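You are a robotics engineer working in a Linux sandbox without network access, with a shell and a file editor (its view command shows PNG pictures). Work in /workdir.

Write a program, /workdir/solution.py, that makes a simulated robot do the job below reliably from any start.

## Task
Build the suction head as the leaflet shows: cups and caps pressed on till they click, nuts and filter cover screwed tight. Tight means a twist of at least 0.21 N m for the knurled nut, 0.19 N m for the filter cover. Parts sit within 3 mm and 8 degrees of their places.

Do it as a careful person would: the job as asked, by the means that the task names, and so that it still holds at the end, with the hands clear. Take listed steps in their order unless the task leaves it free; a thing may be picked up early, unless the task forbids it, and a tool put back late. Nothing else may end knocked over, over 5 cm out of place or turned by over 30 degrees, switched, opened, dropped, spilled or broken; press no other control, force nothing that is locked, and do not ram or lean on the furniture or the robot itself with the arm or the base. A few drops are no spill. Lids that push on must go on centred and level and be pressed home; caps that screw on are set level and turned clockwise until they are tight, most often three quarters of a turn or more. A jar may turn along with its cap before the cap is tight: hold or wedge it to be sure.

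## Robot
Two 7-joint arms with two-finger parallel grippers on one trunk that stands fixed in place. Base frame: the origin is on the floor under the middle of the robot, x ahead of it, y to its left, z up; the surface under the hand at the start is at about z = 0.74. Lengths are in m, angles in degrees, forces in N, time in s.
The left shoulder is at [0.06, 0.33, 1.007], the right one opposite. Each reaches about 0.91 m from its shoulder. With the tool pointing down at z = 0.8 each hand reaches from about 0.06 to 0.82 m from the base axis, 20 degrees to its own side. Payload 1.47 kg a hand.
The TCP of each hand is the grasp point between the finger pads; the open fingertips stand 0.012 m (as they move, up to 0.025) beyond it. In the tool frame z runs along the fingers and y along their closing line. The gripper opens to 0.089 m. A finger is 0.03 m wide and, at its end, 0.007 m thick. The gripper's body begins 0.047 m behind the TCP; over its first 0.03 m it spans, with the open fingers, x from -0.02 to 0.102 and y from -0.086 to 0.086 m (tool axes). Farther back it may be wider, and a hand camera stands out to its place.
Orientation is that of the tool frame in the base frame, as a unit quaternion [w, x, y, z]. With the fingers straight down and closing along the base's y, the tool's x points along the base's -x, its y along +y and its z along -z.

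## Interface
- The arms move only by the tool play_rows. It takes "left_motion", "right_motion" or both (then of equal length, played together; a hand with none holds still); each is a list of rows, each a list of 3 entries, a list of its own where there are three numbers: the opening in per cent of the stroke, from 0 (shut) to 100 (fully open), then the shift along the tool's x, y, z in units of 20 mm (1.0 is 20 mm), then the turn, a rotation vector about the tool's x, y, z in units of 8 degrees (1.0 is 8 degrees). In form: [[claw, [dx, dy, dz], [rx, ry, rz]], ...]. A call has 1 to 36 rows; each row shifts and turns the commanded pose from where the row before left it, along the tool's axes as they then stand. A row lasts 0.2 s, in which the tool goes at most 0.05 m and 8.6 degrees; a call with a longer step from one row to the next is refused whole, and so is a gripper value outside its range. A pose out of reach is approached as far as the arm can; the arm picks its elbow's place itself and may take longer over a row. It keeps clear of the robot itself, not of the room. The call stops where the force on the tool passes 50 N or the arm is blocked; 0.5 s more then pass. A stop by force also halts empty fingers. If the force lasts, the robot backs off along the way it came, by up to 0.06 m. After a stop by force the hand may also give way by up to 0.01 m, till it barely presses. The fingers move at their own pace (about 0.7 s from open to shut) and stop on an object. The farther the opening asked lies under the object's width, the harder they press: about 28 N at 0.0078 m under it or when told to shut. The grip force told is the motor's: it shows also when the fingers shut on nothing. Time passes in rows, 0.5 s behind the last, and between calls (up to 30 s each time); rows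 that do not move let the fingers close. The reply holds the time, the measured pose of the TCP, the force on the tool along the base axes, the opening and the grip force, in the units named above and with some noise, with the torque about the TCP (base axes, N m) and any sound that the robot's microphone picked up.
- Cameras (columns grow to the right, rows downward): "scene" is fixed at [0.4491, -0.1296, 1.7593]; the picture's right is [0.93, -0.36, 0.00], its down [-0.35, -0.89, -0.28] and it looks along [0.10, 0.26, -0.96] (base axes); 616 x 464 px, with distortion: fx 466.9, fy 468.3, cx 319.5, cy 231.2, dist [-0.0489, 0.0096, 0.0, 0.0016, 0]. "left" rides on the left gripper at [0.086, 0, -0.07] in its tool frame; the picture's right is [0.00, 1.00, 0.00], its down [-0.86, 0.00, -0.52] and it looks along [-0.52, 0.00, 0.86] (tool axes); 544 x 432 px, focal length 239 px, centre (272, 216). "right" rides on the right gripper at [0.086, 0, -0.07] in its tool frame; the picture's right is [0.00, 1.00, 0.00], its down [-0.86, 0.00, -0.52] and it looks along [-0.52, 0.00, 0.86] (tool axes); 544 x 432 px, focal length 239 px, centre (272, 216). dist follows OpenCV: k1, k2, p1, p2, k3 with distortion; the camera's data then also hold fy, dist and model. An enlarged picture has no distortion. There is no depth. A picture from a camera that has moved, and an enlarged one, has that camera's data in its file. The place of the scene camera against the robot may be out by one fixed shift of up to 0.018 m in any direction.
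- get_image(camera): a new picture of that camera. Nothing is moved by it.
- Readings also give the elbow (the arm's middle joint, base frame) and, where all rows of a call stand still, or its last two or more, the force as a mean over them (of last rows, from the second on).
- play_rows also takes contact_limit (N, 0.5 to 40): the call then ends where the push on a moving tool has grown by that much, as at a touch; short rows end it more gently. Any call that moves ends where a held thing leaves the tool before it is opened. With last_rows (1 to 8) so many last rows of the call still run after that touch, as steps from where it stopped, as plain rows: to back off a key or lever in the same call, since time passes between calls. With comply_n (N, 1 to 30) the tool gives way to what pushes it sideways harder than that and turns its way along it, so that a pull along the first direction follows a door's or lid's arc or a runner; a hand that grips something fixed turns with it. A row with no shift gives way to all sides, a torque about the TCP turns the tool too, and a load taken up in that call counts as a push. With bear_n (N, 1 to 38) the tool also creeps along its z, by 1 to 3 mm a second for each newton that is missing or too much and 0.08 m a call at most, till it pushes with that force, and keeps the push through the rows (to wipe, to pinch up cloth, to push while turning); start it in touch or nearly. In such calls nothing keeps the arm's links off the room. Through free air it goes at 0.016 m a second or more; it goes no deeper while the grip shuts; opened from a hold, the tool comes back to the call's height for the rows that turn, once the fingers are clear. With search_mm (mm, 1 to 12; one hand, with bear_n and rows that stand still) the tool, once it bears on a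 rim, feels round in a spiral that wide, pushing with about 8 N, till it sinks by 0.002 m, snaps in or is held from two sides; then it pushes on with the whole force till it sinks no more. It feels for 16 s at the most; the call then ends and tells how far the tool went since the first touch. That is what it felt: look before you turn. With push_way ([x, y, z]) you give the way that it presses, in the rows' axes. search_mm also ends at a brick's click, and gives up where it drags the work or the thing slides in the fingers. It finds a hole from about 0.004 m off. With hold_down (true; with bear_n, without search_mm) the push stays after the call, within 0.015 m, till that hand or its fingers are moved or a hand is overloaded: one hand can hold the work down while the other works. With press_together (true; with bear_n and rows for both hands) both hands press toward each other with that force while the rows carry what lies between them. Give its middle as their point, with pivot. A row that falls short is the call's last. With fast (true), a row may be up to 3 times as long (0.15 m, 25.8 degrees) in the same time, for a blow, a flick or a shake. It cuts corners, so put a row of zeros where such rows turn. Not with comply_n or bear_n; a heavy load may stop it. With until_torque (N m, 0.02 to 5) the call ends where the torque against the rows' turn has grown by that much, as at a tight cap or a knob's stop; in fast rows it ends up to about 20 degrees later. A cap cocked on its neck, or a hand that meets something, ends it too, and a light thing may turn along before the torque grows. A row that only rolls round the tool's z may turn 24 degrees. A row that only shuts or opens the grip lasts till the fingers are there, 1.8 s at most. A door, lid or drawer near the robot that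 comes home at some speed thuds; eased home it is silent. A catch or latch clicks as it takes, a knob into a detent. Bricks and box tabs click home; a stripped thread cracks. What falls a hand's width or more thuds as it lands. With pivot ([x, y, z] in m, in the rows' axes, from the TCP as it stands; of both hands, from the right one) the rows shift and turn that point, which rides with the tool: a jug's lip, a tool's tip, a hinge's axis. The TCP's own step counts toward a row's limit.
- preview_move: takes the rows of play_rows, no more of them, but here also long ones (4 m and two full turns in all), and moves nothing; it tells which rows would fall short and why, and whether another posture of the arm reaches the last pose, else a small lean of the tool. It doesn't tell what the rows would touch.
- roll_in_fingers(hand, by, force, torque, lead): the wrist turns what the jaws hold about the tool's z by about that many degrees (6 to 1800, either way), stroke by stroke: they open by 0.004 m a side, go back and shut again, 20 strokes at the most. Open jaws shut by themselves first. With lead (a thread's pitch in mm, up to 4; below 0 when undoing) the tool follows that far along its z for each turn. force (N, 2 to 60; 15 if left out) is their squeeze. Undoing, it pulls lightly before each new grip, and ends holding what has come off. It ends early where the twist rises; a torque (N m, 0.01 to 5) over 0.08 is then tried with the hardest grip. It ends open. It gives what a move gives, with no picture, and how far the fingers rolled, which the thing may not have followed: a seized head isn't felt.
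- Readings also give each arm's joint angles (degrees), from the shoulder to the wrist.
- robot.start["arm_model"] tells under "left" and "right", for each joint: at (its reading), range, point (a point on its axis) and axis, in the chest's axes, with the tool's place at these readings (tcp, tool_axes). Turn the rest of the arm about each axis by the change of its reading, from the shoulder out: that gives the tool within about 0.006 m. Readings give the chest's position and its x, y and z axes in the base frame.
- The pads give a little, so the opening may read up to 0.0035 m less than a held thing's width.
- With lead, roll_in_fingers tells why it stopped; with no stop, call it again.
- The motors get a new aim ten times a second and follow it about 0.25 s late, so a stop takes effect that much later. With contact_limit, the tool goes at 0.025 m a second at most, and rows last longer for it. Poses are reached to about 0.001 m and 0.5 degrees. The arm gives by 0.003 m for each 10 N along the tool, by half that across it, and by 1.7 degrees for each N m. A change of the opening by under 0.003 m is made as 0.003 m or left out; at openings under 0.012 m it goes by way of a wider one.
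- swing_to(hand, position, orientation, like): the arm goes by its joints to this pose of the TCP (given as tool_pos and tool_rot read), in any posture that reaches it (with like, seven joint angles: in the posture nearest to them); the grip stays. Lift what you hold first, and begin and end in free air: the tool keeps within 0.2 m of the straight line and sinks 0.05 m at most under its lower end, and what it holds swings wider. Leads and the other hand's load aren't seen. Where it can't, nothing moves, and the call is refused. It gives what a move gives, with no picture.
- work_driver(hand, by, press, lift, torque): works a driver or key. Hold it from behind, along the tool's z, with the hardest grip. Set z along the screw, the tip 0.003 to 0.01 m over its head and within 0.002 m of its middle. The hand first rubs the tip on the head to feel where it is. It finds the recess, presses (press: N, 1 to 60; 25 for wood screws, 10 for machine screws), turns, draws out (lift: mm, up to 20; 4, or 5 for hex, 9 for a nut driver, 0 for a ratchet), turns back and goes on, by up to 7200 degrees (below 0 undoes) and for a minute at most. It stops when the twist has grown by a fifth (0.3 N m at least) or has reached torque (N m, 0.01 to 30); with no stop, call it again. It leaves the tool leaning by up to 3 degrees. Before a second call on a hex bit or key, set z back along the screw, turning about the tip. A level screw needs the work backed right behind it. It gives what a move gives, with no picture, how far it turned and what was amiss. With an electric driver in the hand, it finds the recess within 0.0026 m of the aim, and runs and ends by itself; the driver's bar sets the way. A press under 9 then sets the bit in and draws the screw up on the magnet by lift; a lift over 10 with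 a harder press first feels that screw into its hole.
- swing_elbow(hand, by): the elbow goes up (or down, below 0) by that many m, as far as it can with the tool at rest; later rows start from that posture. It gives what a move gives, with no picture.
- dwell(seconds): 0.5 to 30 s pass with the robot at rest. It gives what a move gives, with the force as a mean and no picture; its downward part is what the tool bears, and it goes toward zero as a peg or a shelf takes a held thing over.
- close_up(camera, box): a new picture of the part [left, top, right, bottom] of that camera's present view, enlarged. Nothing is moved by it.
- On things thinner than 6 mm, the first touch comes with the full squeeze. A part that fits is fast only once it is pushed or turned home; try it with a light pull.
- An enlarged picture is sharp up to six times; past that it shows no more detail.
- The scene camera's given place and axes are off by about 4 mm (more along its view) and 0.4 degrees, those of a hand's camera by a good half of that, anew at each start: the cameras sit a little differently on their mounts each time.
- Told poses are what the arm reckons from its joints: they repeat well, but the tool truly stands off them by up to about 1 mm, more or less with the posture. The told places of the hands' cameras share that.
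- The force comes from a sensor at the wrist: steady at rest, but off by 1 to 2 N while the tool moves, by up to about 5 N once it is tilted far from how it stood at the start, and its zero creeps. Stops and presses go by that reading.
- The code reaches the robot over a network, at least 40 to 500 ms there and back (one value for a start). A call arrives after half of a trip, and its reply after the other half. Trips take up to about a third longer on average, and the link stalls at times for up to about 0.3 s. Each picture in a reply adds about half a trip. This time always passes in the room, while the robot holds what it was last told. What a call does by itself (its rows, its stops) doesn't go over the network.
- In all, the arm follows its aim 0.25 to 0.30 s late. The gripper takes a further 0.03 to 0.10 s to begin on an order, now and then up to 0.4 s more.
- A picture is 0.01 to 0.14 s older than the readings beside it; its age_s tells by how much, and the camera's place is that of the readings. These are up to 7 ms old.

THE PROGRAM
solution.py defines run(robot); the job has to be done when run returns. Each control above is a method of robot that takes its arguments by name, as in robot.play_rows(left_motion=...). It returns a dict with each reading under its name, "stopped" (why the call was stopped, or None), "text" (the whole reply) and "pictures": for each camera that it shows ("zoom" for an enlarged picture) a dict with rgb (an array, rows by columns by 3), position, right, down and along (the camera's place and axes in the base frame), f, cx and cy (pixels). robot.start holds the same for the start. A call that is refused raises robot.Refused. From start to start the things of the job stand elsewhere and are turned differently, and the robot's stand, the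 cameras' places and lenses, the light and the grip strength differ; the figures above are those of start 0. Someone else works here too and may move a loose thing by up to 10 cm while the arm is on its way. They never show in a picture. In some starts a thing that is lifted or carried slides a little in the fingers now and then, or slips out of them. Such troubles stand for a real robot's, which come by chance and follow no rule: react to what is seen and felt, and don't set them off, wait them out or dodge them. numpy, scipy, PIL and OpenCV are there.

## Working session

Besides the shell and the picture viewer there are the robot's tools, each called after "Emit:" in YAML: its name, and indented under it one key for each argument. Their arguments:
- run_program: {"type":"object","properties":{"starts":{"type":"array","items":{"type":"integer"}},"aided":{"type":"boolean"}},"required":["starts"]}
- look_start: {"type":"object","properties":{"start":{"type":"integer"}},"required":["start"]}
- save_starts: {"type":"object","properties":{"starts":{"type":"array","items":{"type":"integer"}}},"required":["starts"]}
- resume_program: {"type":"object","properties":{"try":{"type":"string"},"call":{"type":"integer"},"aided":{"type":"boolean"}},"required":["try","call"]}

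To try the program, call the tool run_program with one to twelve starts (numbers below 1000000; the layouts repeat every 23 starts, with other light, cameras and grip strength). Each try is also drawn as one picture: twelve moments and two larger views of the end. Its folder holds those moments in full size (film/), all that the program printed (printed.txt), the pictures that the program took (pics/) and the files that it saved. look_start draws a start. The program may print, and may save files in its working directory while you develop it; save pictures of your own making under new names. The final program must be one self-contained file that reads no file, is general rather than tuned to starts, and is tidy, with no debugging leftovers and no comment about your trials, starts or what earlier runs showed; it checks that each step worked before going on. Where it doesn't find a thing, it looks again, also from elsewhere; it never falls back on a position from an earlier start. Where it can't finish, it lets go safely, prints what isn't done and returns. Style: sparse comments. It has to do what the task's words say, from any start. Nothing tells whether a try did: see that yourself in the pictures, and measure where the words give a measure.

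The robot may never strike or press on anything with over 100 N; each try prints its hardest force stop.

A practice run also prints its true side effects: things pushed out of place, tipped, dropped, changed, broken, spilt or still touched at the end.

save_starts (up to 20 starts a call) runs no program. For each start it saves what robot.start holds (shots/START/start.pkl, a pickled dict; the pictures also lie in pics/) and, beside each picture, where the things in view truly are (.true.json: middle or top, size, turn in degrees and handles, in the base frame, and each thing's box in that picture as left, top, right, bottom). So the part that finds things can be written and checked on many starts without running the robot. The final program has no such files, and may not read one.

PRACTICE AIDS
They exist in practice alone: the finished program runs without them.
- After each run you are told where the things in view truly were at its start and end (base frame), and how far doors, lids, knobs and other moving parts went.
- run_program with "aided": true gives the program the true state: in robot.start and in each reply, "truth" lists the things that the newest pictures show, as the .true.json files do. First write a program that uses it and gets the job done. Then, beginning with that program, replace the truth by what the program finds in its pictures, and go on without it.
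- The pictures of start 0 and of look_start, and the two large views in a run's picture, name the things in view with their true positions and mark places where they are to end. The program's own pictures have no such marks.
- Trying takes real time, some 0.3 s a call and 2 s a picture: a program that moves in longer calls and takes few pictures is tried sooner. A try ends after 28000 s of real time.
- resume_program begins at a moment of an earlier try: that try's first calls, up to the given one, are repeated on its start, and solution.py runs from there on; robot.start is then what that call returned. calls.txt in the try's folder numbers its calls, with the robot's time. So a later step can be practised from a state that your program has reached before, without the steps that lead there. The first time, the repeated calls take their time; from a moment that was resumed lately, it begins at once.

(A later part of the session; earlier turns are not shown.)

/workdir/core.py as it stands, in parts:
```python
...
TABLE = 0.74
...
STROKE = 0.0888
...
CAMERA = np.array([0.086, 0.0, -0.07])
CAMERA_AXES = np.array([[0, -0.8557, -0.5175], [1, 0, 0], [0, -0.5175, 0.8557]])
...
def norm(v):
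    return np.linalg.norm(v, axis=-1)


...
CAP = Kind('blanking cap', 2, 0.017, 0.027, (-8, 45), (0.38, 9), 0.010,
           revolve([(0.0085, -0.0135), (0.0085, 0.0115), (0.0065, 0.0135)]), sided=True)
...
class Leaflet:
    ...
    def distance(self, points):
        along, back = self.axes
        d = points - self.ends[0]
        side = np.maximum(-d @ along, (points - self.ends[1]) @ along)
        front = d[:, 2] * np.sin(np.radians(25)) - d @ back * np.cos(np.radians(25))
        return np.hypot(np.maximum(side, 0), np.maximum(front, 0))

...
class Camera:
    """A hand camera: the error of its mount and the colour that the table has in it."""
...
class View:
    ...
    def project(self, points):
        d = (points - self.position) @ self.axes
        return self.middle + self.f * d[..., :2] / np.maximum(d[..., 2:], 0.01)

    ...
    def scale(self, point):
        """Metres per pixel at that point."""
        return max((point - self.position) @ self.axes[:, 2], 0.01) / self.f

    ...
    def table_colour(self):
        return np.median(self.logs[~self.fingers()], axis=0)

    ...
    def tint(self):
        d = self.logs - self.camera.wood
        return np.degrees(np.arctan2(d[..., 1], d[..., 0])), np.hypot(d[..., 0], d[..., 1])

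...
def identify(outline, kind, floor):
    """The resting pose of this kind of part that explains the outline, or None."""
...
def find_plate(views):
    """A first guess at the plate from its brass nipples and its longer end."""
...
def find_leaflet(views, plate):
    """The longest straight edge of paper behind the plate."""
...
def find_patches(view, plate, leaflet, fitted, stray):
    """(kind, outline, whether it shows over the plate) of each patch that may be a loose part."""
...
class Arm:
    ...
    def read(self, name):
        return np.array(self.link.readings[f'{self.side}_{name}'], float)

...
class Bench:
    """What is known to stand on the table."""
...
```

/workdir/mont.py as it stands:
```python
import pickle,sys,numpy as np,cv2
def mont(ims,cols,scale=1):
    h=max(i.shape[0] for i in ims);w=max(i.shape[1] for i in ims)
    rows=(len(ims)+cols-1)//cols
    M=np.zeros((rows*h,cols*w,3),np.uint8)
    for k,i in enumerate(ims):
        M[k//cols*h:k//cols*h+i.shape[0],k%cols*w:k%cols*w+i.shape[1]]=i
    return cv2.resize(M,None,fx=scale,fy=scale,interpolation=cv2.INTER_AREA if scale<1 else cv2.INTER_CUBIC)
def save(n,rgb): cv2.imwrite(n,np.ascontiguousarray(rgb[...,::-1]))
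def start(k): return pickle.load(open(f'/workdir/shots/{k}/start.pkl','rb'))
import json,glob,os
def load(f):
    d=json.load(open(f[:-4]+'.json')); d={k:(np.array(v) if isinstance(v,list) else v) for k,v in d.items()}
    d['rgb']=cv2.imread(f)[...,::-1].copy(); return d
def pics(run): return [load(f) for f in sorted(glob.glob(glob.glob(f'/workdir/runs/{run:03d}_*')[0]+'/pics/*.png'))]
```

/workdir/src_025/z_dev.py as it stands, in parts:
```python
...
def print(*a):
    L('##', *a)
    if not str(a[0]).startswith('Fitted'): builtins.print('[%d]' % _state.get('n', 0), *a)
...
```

Emit:
run_program:
  starts: [154,155,156,157,158,159,160,161,162,163,164,165]

```text
start 154: the program ran to its end; ended at 1032 s after 484 calls; force stops 0; side effects: none; picture: runs/026_start154/film.png
truly, at the start (base frame, m): spacer ring middle [0.77, 0.091, 0.746], turned 10.0 degrees; spacer ring middle [0.704, 0.126, 0.746], turned -82.0 degrees; spacer ring middle [0.482, 0.247, 0.746], turned -11.0 degrees; spacer ring middle [0.774, 0.343, 0.746], turned 165.0 degrees; stop bar middle [0.861, 0.275, 0.748], turned 124.0 degrees; air filter middle [0.551, -0.206, 0.757], turned -52.0 degrees; suction cup middle [0.721, -0.227, 0.757], turned 173.0 degrees; suction cup middle [0.772, -0.143, 0.757], turned 16.0 degrees; suction cup middle [0.612, -0.398, 0.757], turned 114.0 degrees; suction cup middle [0.432, 0.025, 0.757], turned 155.0 degrees; blanking cap middle [0.658, 0.249, 0.748], turned -122.0 degrees; knurled nut middle [0.402, 0.227, 0.748], turned 144.0 degrees; blanking cap middle [0.483, -0.142, 0.748], turned 106.0 degrees; knurled nut middle [0.7, 0.182, 0.748], turned -98.0 degrees; filter cover middle [0.726, 0.008, 0.766], turned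 -161.0 degrees
truly, at the end (base frame, m): spacer ring middle [0.63, -0.036, 0.789], turned 9.0 degrees; spacer ring middle [0.63, 0.084, 0.789], turned -82.0 degrees; spacer ring middle [0.57, 0.085, 0.789], turned -8.0 degrees; spacer ring middle [0.57, -0.036, 0.789], turned 165.0 degrees; stop bar middle [0.601, 0.145, 0.786], turned 90.0 degrees; air filter middle [0.6, -0.115, 0.804], turned -52.0 degrees; suction cup middle [0.57, -0.035, 0.812], turned 159.0 degrees; suction cup middle [0.63, 0.085, 0.812], turned 15.0 degrees; suction cup middle [0.57, 0.085, 0.812], turned 121.0 degrees; suction cup middle [0.63, -0.035, 0.812], turned 158.0 degrees; blanking cap middle [0.57, 0.025, 0.797], turned 81.0 degrees; knurled nut middle [0.566, 0.145, 0.802], turned 72.0 degrees; blanking cap middle [0.63, 0.025, 0.797], turned -73.0 degrees; knurled nut middle [0.634, 0.145, 0.802], turned -123.0 degrees; filter cover middle [0.6, -0.115, 0.805], turned -156.0 degrees
Fitted: stop bar.
Fitted: knurled nut.
Fitted: knurled nut.
Fitted: blanking cap.
Fitted: blanking cap.
Fitted: spacer ring.
Fitted: spacer ring.
Fitted: spacer ring.
Fitted: spacer ring.
Fitted: suction cup.
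Fitted: suction cup.
Fitted: suction cup.
Fitted: suction cup.
Fitted: air filter.
Fitted: filter cover.
The suction head is built.

start 155: the program ran to its end; ended at 1141 s after 512 calls; force stops 0; side effects: none; picture: runs/026_start155/film.png
truly, at the start (base frame, m): spacer ring middle [0.691, 0.133, 0.746], turned -17.0 degrees; spacer ring middle [0.577, 0.112, 0.746], turned 42.0 degrees; spacer ring middle [0.856, 0.044, 0.746], turned 31.0 degrees; spacer ring middle [0.763, 0.241, 0.746], turned -38.0 degrees; stop bar middle [0.412, -0.077, 0.748], turned 27.0 degrees; air filter middle [0.853, -0.153, 0.757], turned 153.0 degrees; suction cup middle [0.517, -0.181, 0.757], turned 173.0 degrees; suction cup middle [0.558, -0.13, 0.757], turned 3.0 degrees; suction cup middle [0.747, -0.257, 0.757], turned 79.0 degrees; suction cup middle [0.598, -0.421, 0.757], turned -171.0 degrees; blanking cap middle [0.554, -0.032, 0.748], turned -177.0 degrees; knurled nut middle [0.748, -0.099, 0.748], turned -165.0 degrees; blanking cap middle [0.571, 0.031, 0.748], turned -77.0 degrees; knurled nut middle [0.452, 0.262, 0.748], turned -146.0 degrees; filter cover middle [0.816, -0.05, 0.766], turned -119.0 degrees
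truly, at the end (base frame, m): spacer ring middle [0.68, -0.016, 0.789], turned -44.0 degrees; spacer ring middle [0.62, -0.016, 0.789], turned 35.0 degrees; spacer ring middle [0.62, -0.135, 0.789], turned 67.0 degrees; spacer ring middle [0.681, -0.135, 0.789], turned -39.0 degrees; stop bar middle [0.65, 0.045, 0.786], turned 90.0 degrees; air filter middle [0.65, -0.215, 0.804], turned 151.0 degrees; suction cup middle [0.62, -0.015, 0.812], turned 177.0 degrees; suction cup middle [0.68, -0.015, 0.812], turned 0.0 degrees; suction cup middle [0.68, -0.135, 0.812], turned 79.0 degrees; suction cup middle [0.62, -0.135, 0.812], turned -172.0 degrees; blanking cap middle [0.68, -0.075, 0.797], turned 65.0 degrees; knurled nut middle [0.616, 0.045, 0.802], turned 169.0 degrees; blanking cap middle [0.62, -0.075, 0.797], turned 89.0 degrees; knurled nut middle [0.684, 0.045, 0.802], turned 170.0 degrees; filter cover middle [0.65, -0.215, 0.805], turned -111.0 degrees
Fitted: stop bar.
Fitted: knurled nut.
Fitted: knurled nut.
Fitted: blanking cap.
The blanking cap is not where it was; looking again.
Fitted: blanking cap.
Fitted: spacer ring.
Fitted: spacer ring.
Fitted: spacer ring.
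Fitted: spacer ring.
Fitted: suction cup.
Fitted: suction cup.
The suction cup has not found its seat; feeling for it.
Fitted: suction cup.
Fitted: suction cup.
Fitted: air filter.
Fitted: filter cover.
The suction head is built.

start 156: the program ran to its end; ended at 1078 s after 464 calls; force stops 0; side effects: none; picture: runs/026_start156/film.png
truly, at the start (base frame, m): spacer ring middle [0.801, 0.063, 0.746], turned 71.0 degrees; spacer ring middle [0.769, 0.357, 0.746], turned 61.0 degrees; spacer ring middle [0.447, 0.03, 0.746], turned 153.0 degrees; spacer ring middle [0.698, 0.134, 0.746], turned -170.0 degrees; stop bar middle [0.497, 0.337, 0.748], turned -40.0 degrees; air filter middle [0.537, -0.214, 0.757], turned 180.0 degrees; suction cup middle [0.629, -0.297, 0.757], turned 121.0 degrees; suction cup middle [0.687, -0.304, 0.757], turned 100.0 degrees; suction cup middle [0.374, -0.356, 0.757], turned -91.0 degrees; suction cup middle [0.51, -0.153, 0.757], turned 111.0 degrees; blanking cap middle [0.735, 0.048, 0.748], turned 171.0 degrees; knurled nut middle [0.708, 0.31, 0.748], turned -121.0 degrees; blanking cap middle [0.51, 0.243, 0.748], turned 169.0 degrees; knurled nut middle [0.743, 0.138, 0.748], turned 80.0 degrees; filter cover middle [0.656, -0.199, 0.766], turned 86.0 degrees
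truly, at the end (base frame, m): spacer ring middle [0.63, 0.015, 0.789], turned 72.0 degrees; spacer ring middle [0.57, 0.015, 0.789], turned 61.0 degrees; spacer ring middle [0.63, 0.135, 0.789], turned -171.0 degrees; stop bar middle [0.601, 0.195, 0.786], turned -90.0 degrees; air filter middle [0.601, -0.065, 0.804], turned 180.0 degrees; suction cup middle [0.63, 0.135, 0.812], turned 124.0 degrees; suction cup middle [0.57, 0.135, 0.812], turned 100.0 degrees; suction cup middle [0.63, 0.015, 0.812], turned -89.0 degrees; suction cup middle [0.57, 0.015, 0.812], turned 119.0 degrees; blanking cap middle [0.57, 0.075, 0.797], turned -27.0 degrees; knurled nut middle [0.566, 0.195, 0.802], turned 164.0 degrees; blanking cap middle [0.63, 0.075, 0.797], turned -102.0 degrees; knurled nut middle [0.634, 0.195, 0.802], turned 55.0 degrees; filter cover middle [0.6, -0.065, 0.805], turned 93.0 degrees
Fitted: stop bar.
Fitted: knurled nut.
Fitted: knurled nut.
Fitted: blanking cap.
Fitted: blanking cap.
Fitted: spacer ring.
Fitted: spacer ring.
Fitted: spacer ring.
Fitted: spacer ring.
The suction cup is not where it was; looking again.
The suction cup has not found its seat; feeling for it.
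Fitted: suction cup.
Fitted: suction cup.
The suction cup has not found its seat; feeling for it.
Fitted: suction cup.
Fitted: suction cup.
Fitted: air filter.
Fitted: filter cover.
The suction head is built.

start 157: the program ran to its end; ended at 1157 s after 473 calls; force stops 0; side effects: none; picture: runs/026_start157/film.png
truly, at the start (base frame, m): spacer ring middle [0.52, 0.103, 0.746], turned -151.0 degrees; spacer ring middle [0.596, 0.297, 0.746], turned 166.0 degrees; spacer ring middle [0.663, 0.319, 0.746], turned -45.0 degrees; spacer ring middle [0.788, 0.177, 0.746], turned 169.0 degrees; stop bar middle [0.754, 0.002, 0.748], turned 84.0 degrees; air filter middle [0.725, -0.338, 0.757], turned 165.0 degrees; suction cup middle [0.424, -0.087, 0.757], turned 40.0 degrees; suction cup middle [0.424, -0.354, 0.757], turned 141.0 degrees; suction cup middle [0.765, -0.218, 0.757], turned -152.0 degrees; suction cup middle [0.693, -0.263, 0.757], turned 129.0 degrees; blanking cap middle [0.762, 0.229, 0.748], turned 135.0 degrees; knurled nut middle [0.478, 0.036, 0.748], turned 98.0 degrees; blanking cap middle [0.734, 0.127, 0.748], turned 54.0 degrees; knurled nut middle [0.59, 0.349, 0.748], turned -123.0 degrees; filter cover middle [0.492, -0.084, 0.766], turned -70.0 degrees
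truly, at the end (base frame, m): spacer ring middle [0.57, 0.085, 0.789], turned 149.0 degrees; spacer ring middle [0.57, -0.036, 0.789], turned -45.0 degrees; spacer ring middle [0.63, -0.036, 0.789], turned 168.0 degrees; stop bar middle [0.599, 0.145, 0.786], turned 90.0 degrees; air filter middle [0.6, -0.116, 0.804], turned 164.0 degrees; suction cup middle [0.63, 0.085, 0.812], turned 27.0 degrees; suction cup middle [0.57, -0.035, 0.812], turned 143.0 degrees; suction cup middle [0.57, 0.085, 0.812], turned -144.0 degrees; suction cup middle [0.63, -0.035, 0.812], turned 130.0 degrees; blanking cap middle [0.63, 0.025, 0.797], turned -14.0 degrees; knurled nut middle [0.634, 0.145, 0.802], turned 70.0 degrees; blanking cap middle [0.57, 0.025, 0.797], turned 3.0 degrees; knurled nut middle [0.566, 0.145, 0.802], turned 105.0 degrees; filter cover middle [0.6, -0.115, 0.805], turned -69.0 degrees
Fitted: stop bar.
Fitted: knurled nut.
Fitted: knurled nut.
Fitted: blanking cap.
Setback: the fingers did not close on the blanking cap.
Fitted: blanking cap.
Fitted: spacer ring.
Fitted: spacer ring.
Fitted: spacer ring.
Fitted: spacer ring.
The suction cup has not found its seat; feeling for it.
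Fitted: suction cup.
The suction cup has not found its seat; feeling for it.
Fitted: suction cup.
Fitted: suction cup.
Fitted: suction cup.
Fitted: air filter.
Fitted: filter cover.
The suction head is built.

start 158: the program ran to its end; ended at 1235 s after 541 calls; force stops 0; side effects: none; picture: runs/026_start158/film.png
truly, at the start (base frame, m): spacer ring middle [0.709, 0.265, 0.746], turned -99.0 degrees; spacer ring middle [0.723, 0.022, 0.746], turned -66.0 degrees; spacer ring middle [0.57, 0.084, 0.746], turned 5.0 degrees; spacer ring middle [0.662, 0.339, 0.746], turned -79.0 degrees; stop bar middle [0.551, 0.229, 0.748], turned 165.0 degrees; air filter middle [0.813, -0.182, 0.757], turned 117.0 degrees; suction cup middle [0.576, 0.022, 0.757], turned 42.0 degrees; suction cup middle [0.49, -0.16, 0.757], turned 118.0 degrees; suction cup middle [0.504, 0.017, 0.757], turned 157.0 degrees; suction cup middle [0.452, -0.267, 0.757], turned 19.0 degrees; blanking cap middle [0.734, 0.107, 0.748], turned 134.0 degrees; knurled nut middle [0.787, 0.353, 0.748], turned -178.0 degrees; blanking cap middle [0.45, 0.085, 0.748], turned 2.0 degrees; knurled nut middle [0.791, 0.122, 0.748], turned 0.0 degrees; filter cover middle [0.521, -0.071, 0.766], turned 92.0 degrees
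truly, at the end (base frame, m): spacer ring middle [0.621, 0.135, 0.789], turned -103.0 degrees; spacer ring middle [0.62, 0.014, 0.789], turned -67.0 degrees; spacer ring middle [0.68, 0.135, 0.789], turned 6.0 degrees; spacer ring middle [0.68, 0.015, 0.789], turned -93.0 degrees; stop bar middle [0.65, 0.195, 0.786], turned 90.0 degrees; air filter middle [0.65, -0.065, 0.804], turned 117.0 degrees; suction cup middle [0.68, 0.135, 0.812], turned 38.0 degrees; suction cup middle [0.68, 0.015, 0.812], turned 123.0 degrees; suction cup middle [0.62, 0.135, 0.812], turned 147.0 degrees; suction cup middle [0.62, 0.015, 0.812], turned 20.0 degrees; blanking cap middle [0.62, 0.075, 0.797], turned -128.0 degrees; knurled nut middle [0.684, 0.195, 0.802], turned 157.0 degrees; blanking cap middle [0.68, 0.075, 0.797], turned -178.0 degrees; knurled nut middle [0.616, 0.195, 0.802], turned 4.0 degrees; filter cover middle [0.65, -0.065, 0.805], turned 97.0 degrees
Fitted: stop bar.
Fitted: knurled nut.
Fitted: knurled nut.
Fitted: blanking cap.
Fitted: blanking cap.
Fitted: spacer ring.
Fitted: spacer ring.
Fitted: spacer ring.
Fitted: spacer ring.
The suction cup has not found its seat; feeling for it.
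Fitted: suction cup.
The suction cup has not found its seat; feeling for it.
Fitted: suction cup.
The suction cup has not found its seat; feeling for it.
Fitted: suction cup.
Fitted: suction cup.
Fitted: air filter.
The filter cover is not where it was; looking again.
The filter cover is not where it was; looking again.
The filter cover is not where it was; looking again.
Fitted: filter cover.
The suction head is built.

start 159: the program ran to its end; ended at 1023 s after 464 calls; force stops 0; side effects: none; picture: runs/026_start159/film.png
truly, at the start (base frame, m): spacer ring middle [0.704, 0.202, 0.746], turned 13.0 degrees; spacer ring middle [0.412, 0.389, 0.746], turned 7.0 degrees; spacer ring middle [0.519, 0.087, 0.746], turned -26.0 degrees; spacer ring middle [0.715, 0.094, 0.746], turned -74.0 degrees; stop bar middle [0.797, 0.069, 0.748], turned -170.0 degrees; air filter middle [0.531, -0.148, 0.757], turned -4.0 degrees; suction cup middle [0.589, -0.303, 0.757], turned -165.0 degrees; suction cup middle [0.407, 0.073, 0.757], turned -123.0 degrees; suction cup middle [0.477, 0.027, 0.757], turned 152.0 degrees; suction cup middle [0.672, -0.209, 0.757], turned 25.0 degrees; blanking cap middle [0.354, -0.154, 0.748], turned 1.0 degrees; knurled nut middle [0.753, 0.498, 0.748], turned -142.0 degrees; blanking cap middle [0.701, 0.248, 0.748], turned 5.0 degrees; knurled nut middle [0.396, 0.151, 0.748], turned 75.0 degrees; filter cover middle [0.682, -0.102, 0.766], turned 27.0 degrees
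truly, at the end (base frame, m): spacer ring middle [0.57, 0.065, 0.789], turned 7.0 degrees; stop bar middle [0.601, 0.245, 0.786], turned 90.0 degrees; air filter middle [0.6, -0.015, 0.804], turned -4.0 degrees; suction cup middle [0.63, 0.065, 0.812], turned -169.0 degrees; suction cup middle [0.57, 0.065, 0.812], turned -123.0 degrees; suction cup middle [0.63, 0.185, 0.812], turned 168.0 degrees; suction cup middle [0.57, 0.185, 0.812], turned 72.0 degrees; blanking cap middle [0.63, 0.125, 0.797], turned -180.0 degrees; knurled nut middle [0.566, 0.245, 0.802], turned -138.0 degrees; blanking cap middle [0.57, 0.125, 0.797], turned 111.0 degrees; knurled nut middle [0.634, 0.245, 0.802], turned 47.0 degrees; filter cover middle [0.6, -0.015, 0.805], turned 34.0 degrees
Fitted: stop bar.
Fitted: knurled nut.
The knurled nut is not where it was; looking again.
Fitted: knurled nut.
Fitted: blanking cap.
Fitted: blanking cap.
Fitted: spacer ring.
Fitted: spacer ring.
Fitted: spacer ring.
Fitted: spacer ring.
The suction cup has not found its seat; feeling for it.
Fitted: suction cup.
Fitted: suction cup.
Fitted: suction cup.
Fitted: suction cup.
Fitted: air filter.
Fitted: filter cover.
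The suction head is built.

start 160: the program ran to its end; ended at 1090 s after 532 calls; force stops 0; side effects: none; picture: runs/026_start160/film.png
truly, at the start (base frame, m): spacer ring middle [0.531, 0.218, 0.746], turned 100.0 degrees; spacer ring middle [0.646, 0.317, 0.746], turned -177.0 degrees; spacer ring middle [0.768, -0.071, 0.746], turned 152.0 degrees; spacer ring middle [0.655, 0.216, 0.746], turned -172.0 degrees; stop bar middle [0.403, 0.076, 0.748], turned 9.0 degrees; air filter middle [0.683, -0.227, 0.757], turned 168.0 degrees; suction cup middle [0.66, -0.309, 0.757], turned -135.0 degrees; suction cup middle [0.373, -0.181, 0.757], turned -40.0 degrees; suction cup middle [0.813, -0.133, 0.757], turned 172.0 degrees; suction cup middle [0.493, 0.017, 0.757], turned 108.0 degrees; blanking cap middle [0.503, 0.156, 0.748], turned -131.0 degrees; knurled nut middle [0.527, -0.16, 0.748], turned 115.0 degrees; blanking cap middle [0.673, -0.058, 0.748], turned -146.0 degrees; knurled nut middle [0.773, 0.107, 0.748], turned -136.0 degrees; filter cover middle [0.733, -0.296, 0.766], turned 61.0 degrees
truly, at the end (base frame, m): spacer ring middle [0.57, 0.085, 0.789], turned 95.0 degrees; spacer ring middle [0.57, -0.035, 0.789], turned -138.0 degrees; spacer ring middle [0.63, -0.035, 0.789], turned 152.0 degrees; spacer ring middle [0.63, 0.085, 0.789], turned -172.0 degrees; stop bar middle [0.6, 0.145, 0.786], turned 90.0 degrees; air filter middle [0.6, -0.115, 0.804], turned 172.0 degrees; suction cup middle [0.63, -0.035, 0.812], turned -139.0 degrees; suction cup middle [0.57, -0.035, 0.812], turned -38.0 degrees; suction cup middle [0.57, 0.085, 0.812], turned 160.0 degrees; suction cup middle [0.63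, 0.085, 0.812], turned 114.0 degrees; blanking cap middle [0.63, 0.025, 0.797], turned 50.0 degrees; knurled nut middle [0.634, 0.145, 0.802], turned 73.0 degrees; blanking cap middle [0.57, 0.025, 0.797], turned 73.0 degrees; knurled nut middle [0.566, 0.145, 0.802], turned -161.0 degrees; filter cover middle [0.6, -0.115, 0.805], turned 69.0 degrees
Setback: the fingers did not close on the stop bar.
Fitted: stop bar.
Fitted: knurled nut.
Fitted: knurled nut.
Fitted: blanking cap.
Fitted: blanking cap.
Fitted: spacer ring.
Fitted: spacer ring.
Fitted: spacer ring.
Setback: the spacer ring slipped out of the fingers.
Fitted: spacer ring.
The suction cup has not found its seat; feeling for it.
Fitted: suction cup.
The suction cup has not found its seat; feeling for it.
Fitted: suction cup.
The suction cup has not found its seat; feeling for it.
Fitted: suction cup.
Fitted: suction cup.
Fitted: air filter.
Fitted: filter cover.
The suction head is built.

start 161: the program ran to its end; ended at 1094 s after 484 calls; force stops 0; side effects: none; picture: runs/026_start161/film.png
truly, at the start (base frame, m): spacer ring middle [0.68, 0.375, 0.746], turned -156.0 degrees; spacer ring middle [0.522, 0.067, 0.746], turned 0.0 degrees; spacer ring middle [0.598, 0.348, 0.746], turned 52.0 degrees; spacer ring middle [0.454, 0.229, 0.746], turned -74.0 degrees; stop bar middle [0.772, 0.322, 0.748], turned -73.0 degrees; air filter middle [0.532, 0.014, 0.757], turned -126.0 degrees; suction cup middle [0.761, -0.192, 0.757], turned -7.0 degrees; suction cup middle [0.431, -0.212, 0.757], turned -97.0 degrees; suction cup middle [0.7, -0.253, 0.757], turned -95.0 degrees; suction cup middle [0.702, -0.158, 0.757], turned -28.0 degrees; blanking cap middle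 [0.752, 0.078, 0.748], turned 141.0 degrees; knurled nut middle [0.474, 0.305, 0.748], turned 139.0 degrees; blanking cap middle [0.748, 0.167, 0.748], turned 80.0 degrees; knurled nut middle [0.548, 0.381, 0.748], turned 133.0 degrees; filter cover middle [0.559, -0.188, 0.766], turned -22.0 degrees
truly, at the end (base frame, m): spacer ring middle [0.62, 0.015, 0.789], turned -156.0 degrees; spacer ring middle [0.68, 0.135, 0.789], turned 2.0 degrees; spacer ring middle [0.68, 0.015, 0.789], turned 82.0 degrees; spacer ring middle [0.62, 0.135, 0.789], turned -75.0 degrees; stop bar middle [0.65, 0.195, 0.786], turned -90.0 degrees; air filter middle [0.65, -0.065, 0.804], turned -126.0 degrees; suction cup middle [0.62, 0.135, 0.812], turned -6.0 degrees; suction cup middle [0.62, 0.015, 0.812], turned -98.0 degrees; suction cup middle [0.68, 0.015, 0.812], turned -94.0 degrees; suction cup middle [0.68, 0.135, 0.812], turned 77.0 degrees; blanking cap middle [0.68, 0.075, 0.797], turned -23.0 degrees; knurled nut middle [0.616, 0.195, 0.802], turned 156.0 degrees; blanking cap middle [0.62, 0.075, 0.797], turned -81.0 degrees; knurled nut middle [0.684, 0.195, 0.802], turned 123.0 degrees; filter cover middle [0.65, -0.065, 0.805], turned -18.0 degrees
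Fitted: stop bar.
Fitted: knurled nut.
Fitted: knurled nut.
Fitted: blanking cap.
Fitted: blanking cap.
Fitted: spacer ring.
Fitted: spacer ring.
Fitted: spacer ring.
Fitted: spacer ring.
The suction cup has not found its seat; feeling for it.
Fitted: suction cup.
The suction cup has not found its seat; feeling for it.
Fitted: suction cup.
The suction cup has not found its seat; feeling for it.
Fitted: suction cup.
Fitted: suction cup.
The air filter has not found its seat; feeling for it.
Fitted: air filter.
Fitted: filter cover.
The suction head is built.

start 162: the program ran to its end; ended at 1115 s after 462 calls; force stops 0; side effects: none; picture: runs/026_start162/film.png
truly, at the start (base frame, m): spacer ring middle [0.63, 0.365, 0.746], turned 131.0 degrees; spacer ring middle [0.488, 0.156, 0.746], turned 149.0 degrees; spacer ring middle [0.733, 0.04, 0.746], turned 90.0 degrees; spacer ring middle [0.742, 0.216, 0.746], turned 96.0 degrees; stop bar middle [0.429, 0.069, 0.748], turned -164.0 degrees; air filter middle [0.731, -0.099, 0.757], turned 129.0 degrees; suction cup middle [0.556, 0.161, 0.757], turned -24.0 degrees; suction cup middle [0.759, -0.043, 0.757], turned 66.0 degrees; suction cup middle [0.499, -0.268, 0.757], turned -108.0 degrees; suction cup middle [0.652, -0.154, 0.757], turned -57.0 degrees; blanking cap middle [0.711, 0.293, 0.748], turned 86.0 degrees; knurled nut middle [0.642, 0.259, 0.748], turned -119.0 degrees; blanking cap middle [0.703, -0.28, 0.748], turned 167.0 degrees; knurled nut middle [0.819, 0.125, 0.748], turned -11.0 degrees; filter cover middle [0.849, -0.106, 0.766], turned 152.0 degrees
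truly, at the end (base frame, m): spacer ring middle [0.62, 0.015, 0.789], turned 131.0 degrees; spacer ring middle [0.62, 0.134, 0.789], turned 150.0 degrees; spacer ring middle [0.681, 0.015, 0.789], turned 90.0 degrees; spacer ring middle [0.68, 0.135, 0.789], turned 96.0 degrees; stop bar middle [0.65, 0.195, 0.786], turned -90.0 degrees; air filter middle [0.65, -0.065, 0.804], turned 129.0 degrees; suction cup middle [0.68, 0.135, 0.812], turned -21.0 degrees; suction cup middle [0.62, 0.135, 0.812], turned 66.0 degrees; suction cup middle [0.62, 0.015, 0.812], turned -112.0 degrees; suction cup middle [0.68, 0.015, 0.812], turned 66.0 degrees; blanking cap middle [0.68, 0.075, 0.797], turned -126.0 degrees; knurled nut middle [0.684, 0.195, 0.802], turned -71.0 degrees; blanking cap middle [0.62, 0.075, 0.797], turned -73.0 degrees; knurled nut middle [0.616, 0.195, 0.802], turned -12.0 degrees; filter cover middle [0.65, -0.065, 0.805], turned -177.0 degrees
Fitted: stop bar.
Fitted: knurled nut.
The knurled nut has not found its seat; feeling for it.
Fitted: knurled nut.
The blanking cap has not found its seat; feeling for it.
Fitted: blanking cap.
Fitted: blanking cap.
Fitted: spacer ring.
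Fitted: spacer ring.
Fitted: spacer ring.
Fitted: spacer ring.
The suction cup has not found its seat; feeling for it.
Fitted: suction cup.
Fitted: suction cup.
Fitted: suction cup.
Fitted: suction cup.
The air filter has not found its seat; feeling for it.
Fitted: air filter.
Fitted: filter cover.
The suction head is built.

start 163: the program ran to its end; ended at 1098 s after 462 calls; force stops 0; side effects: none; picture: runs/026_start163/film.png
truly, at the start (base frame, m): spacer ring middle [0.566, 0.332, 0.746], turned 135.0 degrees; spacer ring middle [0.764, 0.331, 0.746], turned -178.0 degrees; spacer ring middle [0.634, 0.462, 0.746], turned -58.0 degrees; spacer ring middle [0.728, 0.128, 0.746], turned -33.0 degrees; stop bar middle [0.458, 0.241, 0.748], turned -27.0 degrees; air filter middle [0.437, -0.147, 0.757], turned 67.0 degrees; suction cup middle [0.645, -0.283, 0.757], turned 127.0 degrees; suction cup middle [0.567, -0.127, 0.757], turned -53.0 degrees; suction cup middle [0.665, -0.099, 0.757], turned 121.0 degrees; suction cup middle [0.444, -0.045, 0.757], turned 166.0 degrees; blanking cap middle [0.74, -0.071, 0.748], turned 100.0 degrees; knurled nut middle [0.486, 0.039, 0.748], turned -97.0 degrees; blanking cap middle [0.742, -0.176, 0.748], turned -7.0 degrees; knurled nut middle [0.536, 0.387, 0.748], turned -103.0 degrees; filter cover middle [0.637, -0.17, 0.766], turned 103.0 degrees
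truly, at the end (base frame, m): spacer ring middle [0.57, 0.185, 0.789], turned 134.0 degrees; spacer ring middle [0.63, 0.065, 0.789], turned -176.0 degrees; spacer ring middle [0.57, 0.064, 0.789], turned -55.0 degrees; spacer ring middle [0.63, 0.185, 0.789], turned -33.0 degrees; stop bar middle [0.601, 0.245, 0.786], turned -90.0 degrees; air filter middle [0.601, -0.015, 0.804], turned 67.0 degrees; suction cup middle [0.57, 0.065, 0.812], turned 127.0 degrees; suction cup middle [0.63, 0.065, 0.812], turned -44.0 degrees; suction cup middle [0.63, 0.185, 0.812], turned 120.0 degrees; suction cup middle [0.57, 0.185, 0.812], turned 175.0 degrees; blanking cap middle [0.63, 0.125, 0.797], turned -111.0 degrees; knurled nut middle [0.566, 0.245, 0.802], turned -93.0 degrees; blanking cap middle [0.57, 0.125, 0.797], turned -149.0 degrees; knurled nut middle [0.634, 0.245, 0.802], turned -134.0 degrees; filter cover middle [0.6, -0.015, 0.805], turned 110.0 degrees
Fitted: stop bar.
Fitted: knurled nut.
Fitted: knurled nut.
Fitted: blanking cap.
Fitted: blanking cap.
Fitted: spacer ring.
Fitted: spacer ring.
Fitted: spacer ring.
Fitted: spacer ring.
The suction cup has not found its seat; feeling for it.
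Fitted: suction cup.
The suction cup has not found its seat; feeling for it.
Fitted: suction cup.
The suction cup has not found its seat; feeling for it.
Fitted: suction cup.
Fitted: suction cup.
Fitted: air filter.
Fitted: filter cover.
The suction head is built.

start 164: the program ran to its end; ended at 1410 s after 567 calls; force stops 0; side effects: none; picture: runs/026_start164/film.png
truly, at the start (base frame, m): spacer ring middle [0.591, 0.141, 0.746], turned 178.0 degrees; spacer ring middle [0.752, 0.182, 0.746], turned 25.0 degrees; spacer ring middle [0.696, 0.17, 0.746], turned -78.0 degrees; spacer ring middle [0.47, 0.077, 0.746], turned 160.0 degrees; stop bar middle [0.761, -0.051, 0.748], turned -13.0 degrees; air filter middle [0.688, -0.336, 0.757], turned 32.0 degrees; suction cup middle [0.697, -0.038, 0.757], turned -12.0 degrees; suction cup middle [0.548, -0.31, 0.757], turned 109.0 degrees; suction cup middle [0.524, -0.232, 0.757], turned 172.0 degrees; suction cup middle [0.453, -0.344, 0.757], turned -163.0 degrees; blanking cap middle [0.448, -0.142, 0.748], turned 93.0 degrees; knurled nut middle [0.675, 0.038, 0.748], turned -25.0 degrees; blanking cap middle [0.727, -0.208, 0.748], turned 155.0 degrees; knurled nut middle [0.381, 0.166, 0.748], turned 150.0 degrees; filter cover middle [0.506, -0.131, 0.766], turned 148.0 degrees
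truly, at the end (base frame, m): spacer ring middle [0.57, -0.085, 0.789], turned 178.0 degrees; spacer ring middle [0.63, -0.085, 0.789], turned 27.0 degrees; spacer ring middle [0.631, 0.035, 0.789], turned -77.0 degrees; spacer ring middle [0.57, 0.035, 0.789], turned 159.0 degrees; stop bar middle [0.6, 0.095, 0.786], turned -90.0 degrees; air filter middle [0.601, -0.165, 0.804], turned 32.0 degrees; suction cup middle [0.63, 0.035, 0.812], turned -11.0 degrees; suction cup middle [0.63, -0.085, 0.812], turned 107.0 degrees; suction cup middle [0.57, 0.035, 0.812], turned 114.0 degrees; suction cup middle [0.57, -0.085, 0.812], turned -161.0 degrees; blanking cap middle [0.57, -0.025, 0.797], turned 171.0 degrees; knurled nut middle [0.566, 0.095, 0.802], turned -51.0 degrees; blanking cap middle [0.63, -0.025, 0.797], turned 80.0 degrees; knurled nut middle [0.634, 0.095, 0.802], turned 124.0 degrees; filter cover middle [0.6, -0.165, 0.805], turned 95.0 degrees
Fitted: stop bar.
Fitted: knurled nut.
Fitted: knurled nut.
Setback: the fingers met something on their way down to the blanking cap.
Fitted: blanking cap.
Fitted: blanking cap.
Fitted: spacer ring.
Fitted: spacer ring.
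The spacer ring has not found its seat; feeling for it.
Fitted: spacer ring.
Fitted: spacer ring.
Fitted: suction cup.
The suction cup has not found its seat; feeling for it.
Fitted: suction cup.
The suction cup has not found its seat; feeling for it.
Fitted: suction cup.
Fitted: suction cup.
Fitted: air filter.
Fitted: filter cover.
The suction head is built.

start 165: the program ran to its end; ended at 2433 s after 1182 calls; force stops 0; side effects: none; picture: runs/026_start165/film.png
truly, at the start (base frame, m): spacer ring middle [0.382, 0.075, 0.746], turned -145.0 degrees; spacer ring middle [0.65, 0.208, 0.746], turned -56.0 degrees; spacer ring middle [0.529, 0.051, 0.746], turned -172.0 degrees; spacer ring middle [0.457, 0.246, 0.746], turned 10.0 degrees; stop bar middle [0.727, -0.122, 0.748], turned 130.0 degrees; air filter middle [0.342, -0.165, 0.757], turned 132.0 degrees; suction cup middle [0.575, -0.202, 0.757], turned 166.0 degrees; suction cup middle [0.42, -0.046, 0.757], turned -137.0 degrees; suction cup middle [0.636, -0.418, 0.757], turned 96.0 degrees; suction cup middle [0.69, -0.281, 0.757], turned 76.0 degrees; blanking cap middle [0.524, -0.083, 0.748], turned 17.0 degrees; knurled nut middle [0.574, 0.307, 0.748], turned -123.0 degrees; blanking cap middle [0.833, -0.274, 0.748], turned 163.0 degrees; knurled nut middle [0.461, 0.078, 0.748], turned -106.0 degrees; filter cover middle [0.612, -0.277, 0.766], turned 91.0 degrees
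truly, at the end (base frame, m): spacer ring middle [0.382, 0.075, 0.746], turned -145.0 degrees; spacer ring middle [0.65, 0.208, 0.746], turned -56.0 degrees; spacer ring middle [0.529, 0.051, 0.746], turned -172.0 degrees; spacer ring middle [0.457, 0.246, 0.746], turned 10.0 degrees; stop bar middle [0.6, 0.145, 0.786], turned 90.0 degrees; air filter middle [0.342, -0.165, 0.757], turned 132.0 degrees; suction cup middle [0.575, -0.202, 0.757], turned 166.0 degrees; suction cup middle [0.42, -0.046, 0.757], turned -137.0 degrees; suction cup middle [0.636, -0.418, 0.757], turned 96.0 degrees; suction cup middle [0.69, -0.281, 0.757], turned 76.0 degrees; blanking cap middle [0.63, 0.025, 0.797], turned -85.0 degrees; knurled nut middle [0.634, 0.145, 0.802], turned -148.0 degrees; blanking cap middle [0.833, -0.274, 0.748], turned 163.0 degrees; knurled nut middle [0.566, 0.145, 0.802], turned -146.0 degrees; filter cover middle [0.612, -0.277, 0.766], turned 91.0 degrees
Fitted: stop bar.
Fitted: knurled nut.
Fitted: knurled nut.
Fitted: blanking cap.
Setback: no blanking cap was found where it can be taken.
Setback: no blanking cap was found where it can be taken.
Setback: no blanking cap was found where it can be taken.
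Setback: no blanking cap was found where it can be taken.
Setback: no blanking cap was found where it can be taken.
Setback: no blanking cap was found where it can be taken.
Setback: no blanking cap was found where it can be taken.
Setback: no blanking cap was found where it can be taken.
Stopping: the blanking cap could not be fitted.
Not done: blanking cap, spacer ring, spacer ring, spacer ring, spacer ring, suction cup, suction cup, suction cup, suction cup, air filter, filter cover.
```

```bash
cd /workdir; cp solution.py sol_026.py; cp -r src src_026; ls runs/026_start165/pics | grep png | sed -n 1,60p | tr '\n' ' '; sed -n 205,260p runs/026_start165/calls.txt | cut -c1-170; grep -l "0.833" runs/0*/printed.txt 2>/dev/null | head; ls -d runs/*_start{4,119,142}
```

```text
000_left.png 000_right.png 000_scene.png 005_left.png 009_left.png 014_right.png 018_right.png 022_zoom.png 025_zoom.png 029_zoom.png 033_zoom.png 037_zoom.png 040_zoom.png 045_zoom.png 049_zoom.png 053_zoom.png 057_zoom.png 061_zoom.png 065_zoom.png 069_left.png 073_left.png 078_right.png 082_right.png 086_zoom.png 097_zoom.png 1002_zoom.png 1007_zoom.png 1012_zoom.png 1015_zoom.png 1018_zoom.png 1021_right.png 1024_right.png 1027_right.png 1031_left.png 1035_left.png 1038_zoom.png 1041_zoom.png 1045_zoom.png 1048_zoom.png 1053_zoom.png 1058_zoom.png 105_zoom.png 1063_zoom.png 1066_zoom.png 1070_left.png 1073_left.png 1077_right.png 1080_right.png 1084_left.png 1087_left.png 1091_right.png 1095_right.png 1098_zoom.png 1103_zoom.png 1108_zoom.png 110_zoom.png 1113_zoom.png 1116_zoom.png 1120_right.png 1123_right.png 205 635.0 s play_rows
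206 636.5 s play_rows
207 638.4 s play_rows
208 641.1 s swing_to
209 642.6 s dwell
210 642.9 s get_image
211 645.0 s swing_to
212 646.4 s dwell
213 646.8 s get_image
214 650.8 s swing_to
215 653.1 s play_rows
216 655.3 s swing_to
217 656.7 s dwell
218 657.1 s get_image
219 659.8 s swing_to
220 661.2 s dwell
221 661.5 s get_image
222 665.8 s swing_to
223 668.3 s swing_to
224 669.6 s dwell
225 670.1 s close_up
226 672.6 s swing_to
227 674.0 s dwell
228 674.3 s close_up
229 678.2 s swing_to
230 681.9 s swing_to
231 683.3 s dwell
232 683.6 s close_up
233 687.6 s swing_to
234 689.4 s swing_to
235 690.8 s dwell
236 691.1 s get_image
237 694.1 s swing_to
238 695.5 s dwell
239 695.9 s get_image
240 699.8 s swing_to
241 704.2 s swing_to
242 705.6 s dwell
243 706.0 s get_image
244 709.1 s swing_to
245 710.5 s dwell
246 710.9 s get_image
247 715.0 s swing_to
248 717.5 s swing_to
249 718.9 s dwell
250 719.2 s get_image
251 721.4 s swing_to
252 722.8 s dwell
253 723.2 s get_image
254 726.7 s swing_to
255 730.5 s swing_to
256 731.8 s dwell
257 732.2 s get_image
258 735.4 s swing_to
259 736.7 s dwell
260 737.0 s get_image
runs/009_start23/printed.txt
runs/021_start14/printed.txt
runs/022_start2/printed.txt
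runs/022_start8/printed.txt
runs/024_start46/printed.txt
runs/024_start6/printed.txt
runs/025_start46/printed.txt
runs/025_start6/printed.txt
runs/019_start119
runs/023_start142ls: cannot access 'runs/*_start4': No such file or directory
```

View /workdir/runs/026_start165/film.png

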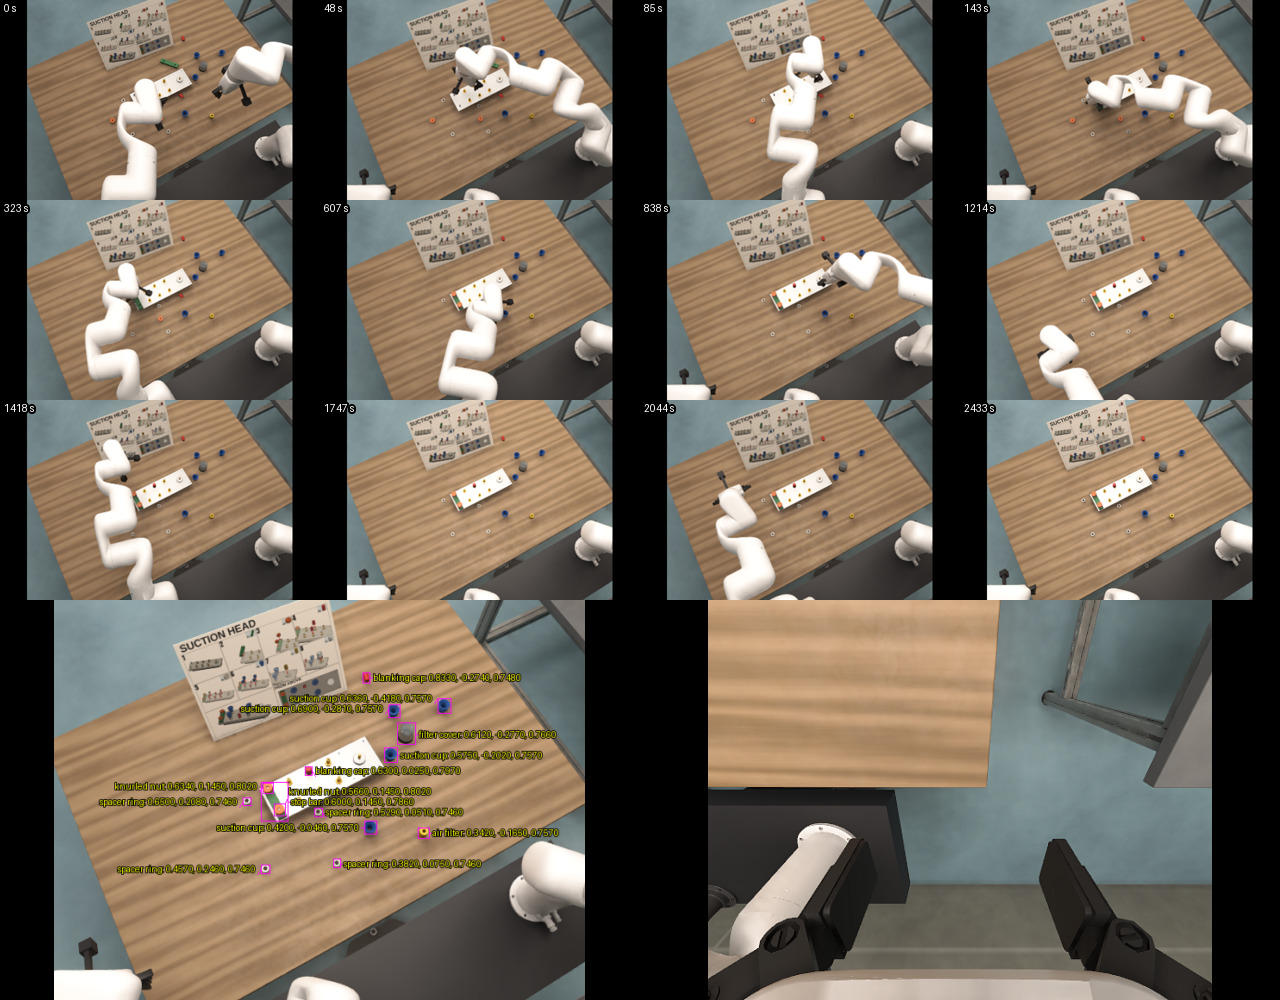

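```bash
cd /workdir && cat > t_fin.py <<'EOF'
# replays the pictures of a try of the final file (no log): tool poses come from the told camera
from mont import *
exec(open('/workdir/core.py').read())
np.set_printoptions(precision=4,suppress=True,linewidth=170)
def views(run,st):
    d=f'/workdir/runs/{run:03d}_start{st}'; cams={'left':Camera(),'right':Camera()}; out={}
    for f in sorted(glob.glob(d+'/pics/*.png'),key=lambda f:int(f.split('/')[-1].split('_')[0])):
        n,h=f.split('/')[-1][:-4].split('_'); n=int(n)
        if n==0: continue
        out[n]=(f,h)
    def get(n,side=None):
        f,h=out[n]; pic=load(f); h=side or h
        A=np.array([pic['right'],pic['down'],pic['along']]).T; R=A@CAMERA_AXES.T; p=np.array(pic['position'])-R@CAMERA
        v=View(pic,cams[h],(p,R),STROKE)
        if cams[h].wood is None: cams[h].wood=v.table_colour()
        return v
    return out,get
if __name__=='__main__':
    out,get=views(26,165); V=[get(n) for n in (5,9,14,18)]
    B=Bench(); B.plate=find_plate(V); B.leaflet=find_leaflet(V,B.plate); print(B.plate,B.leaflet.ends,[v.camera.wood for v in V[::2]])
    P=np.array([0.833,-0.274,0.748]); print('dist',B.leaflet.distance(P[None])); ims=[]
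    for n,(f,h) in out.items():
        if h=='zoom' or n>330: continue
        v=get(n); uv=v.project(P)
        if not(5<uv[0]<539 and 5<uv[1]<427): continue
        res=[(o.area,identify(o,CAP,TABLE)) for k,o,ov in find_patches(v,B.plate,B.leaflet,[],None) if k is CAP and norm(o.middle-uv)<15]
        u,w=uv.astype(int); print(n,h,uv.round(),'sc %.2f'%(v.scale(P)*1e3),'tint',v.tint[0][w,u].round(),v.tint[1][w,u].round(2),[(a,p and (p.centre,round(p.doubt*1e3,1))) for a,p in res])
    im=V[3].picture['rgb'].copy(); cv2.polylines(im,[np.rint(V[3].project(B.leaflet.ends)).astype(np.int32)],False,(255,0,255)); im2=V[1].picture['rgb'].copy(); cv2.polylines(im2,[np.rint(V[1].project(B.leaflet.ends)).astype(np.int32)],False,(255,0,255)); save('view/one.png',np.hstack([im2,im]))
EOF
python t_fin.py; grep -h "" runs/019_start119/log.txt | grep -m3 "0\.83.*-0\.27" | cut -c1-300; python -c "
import pickle
for d in ('019_start119','023_start142'): print(pickle.load(open('runs/%s/rec.pkl'%d,'rb'))['leaflet'])"
```

```text
Plate(xy=array([0.6001, 0.022 ]), yaw=0.8219745882186515) [[ 0.806  -0.4227  0.74  ]
 [ 0.8634  0.2328  0.74  ]] [array([ 0.203 , -0.2674,  4.963 ], dtype=float32), array([ 0.0993, -0.2459,  5.4326], dtype=float32)]
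dist [0.]
18 right [318. 141.] sc 1.58 tint 18.0 0.52 [(191, (array([ 0.8344, -0.2738,  0.7485]), np.float64(1.0)))]
73 left [508. 160.] sc 1.58 tint 2.0 1.05 [(259, (array([ 0.836 , -0.2804,  0.7485]), np.float64(1.0)))]
82 right [380. 161.] sc 1.58 tint 17.0 0.57 [(197, (array([ 0.8336, -0.2733,  0.7485]), np.float64(1.1)))]
258 right [242. 115.] sc 1.58 tint 14.0 0.64 [(206, (array([ 0.8331, -0.2733,  0.7485]), np.float64(0.7)))]
299 right [198. 242.] sc 1.26 tint 7.0 0.91 [(289, (array([ 0.8333, -0.2746,  0.7485]), np.float64(0.8)))]
303 right [201. 237.] sc 1.30 tint 8.0 0.87 [(268, (array([ 0.8335, -0.2745,  0.7485]), np.float64(0.9)))]
309 right [318. 140.] sc 1.58 tint 16.0 0.56 [(198, (array([ 0.8335, -0.2732,  0.7485]), np.float64(0.8)))]
  seen in 6 cup [ 0.6899 -0.2801  0.757 ] up1.0 d0.7; cup [ 0.5745 -0.2019  0.757 ] up1.0 d0.8; cover [ 0.6118 -0.2768  0.7665] up1.0 d0.9; cap [ 0.8348 -0.2739  0.7485] up0.0 d1.0; bar [ 0.7265 -0.1213  0.748 ] up1.0 d1.2; cup [ 0.6364 -0.4174  0.757 ] up1.0 d0.8; cap [ 0.5237 -0.0818  0.7485] up0.
  plan ('right', 'cap [ 0.8348 -0.2739  0.7485] up0.0 d1.0', array([ 0.8278, -0.2716,  0.7707]), 'toolz', array([ 0.59, -0.19, -0.79]), 'cost 4.4') False 0.2s
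  seen in 34 cap [ 0.8329 -0.274   0.7485] up0.0 d0.2 missing []
[[ 0.82312973 -0.2184      0.74      ]
 [ 0.85980741  0.2284      0.74      ]]
[[ 0.82319499 -0.2234      0.74      ]
 [ 0.86074235  0.2234      0.74      ]]
```

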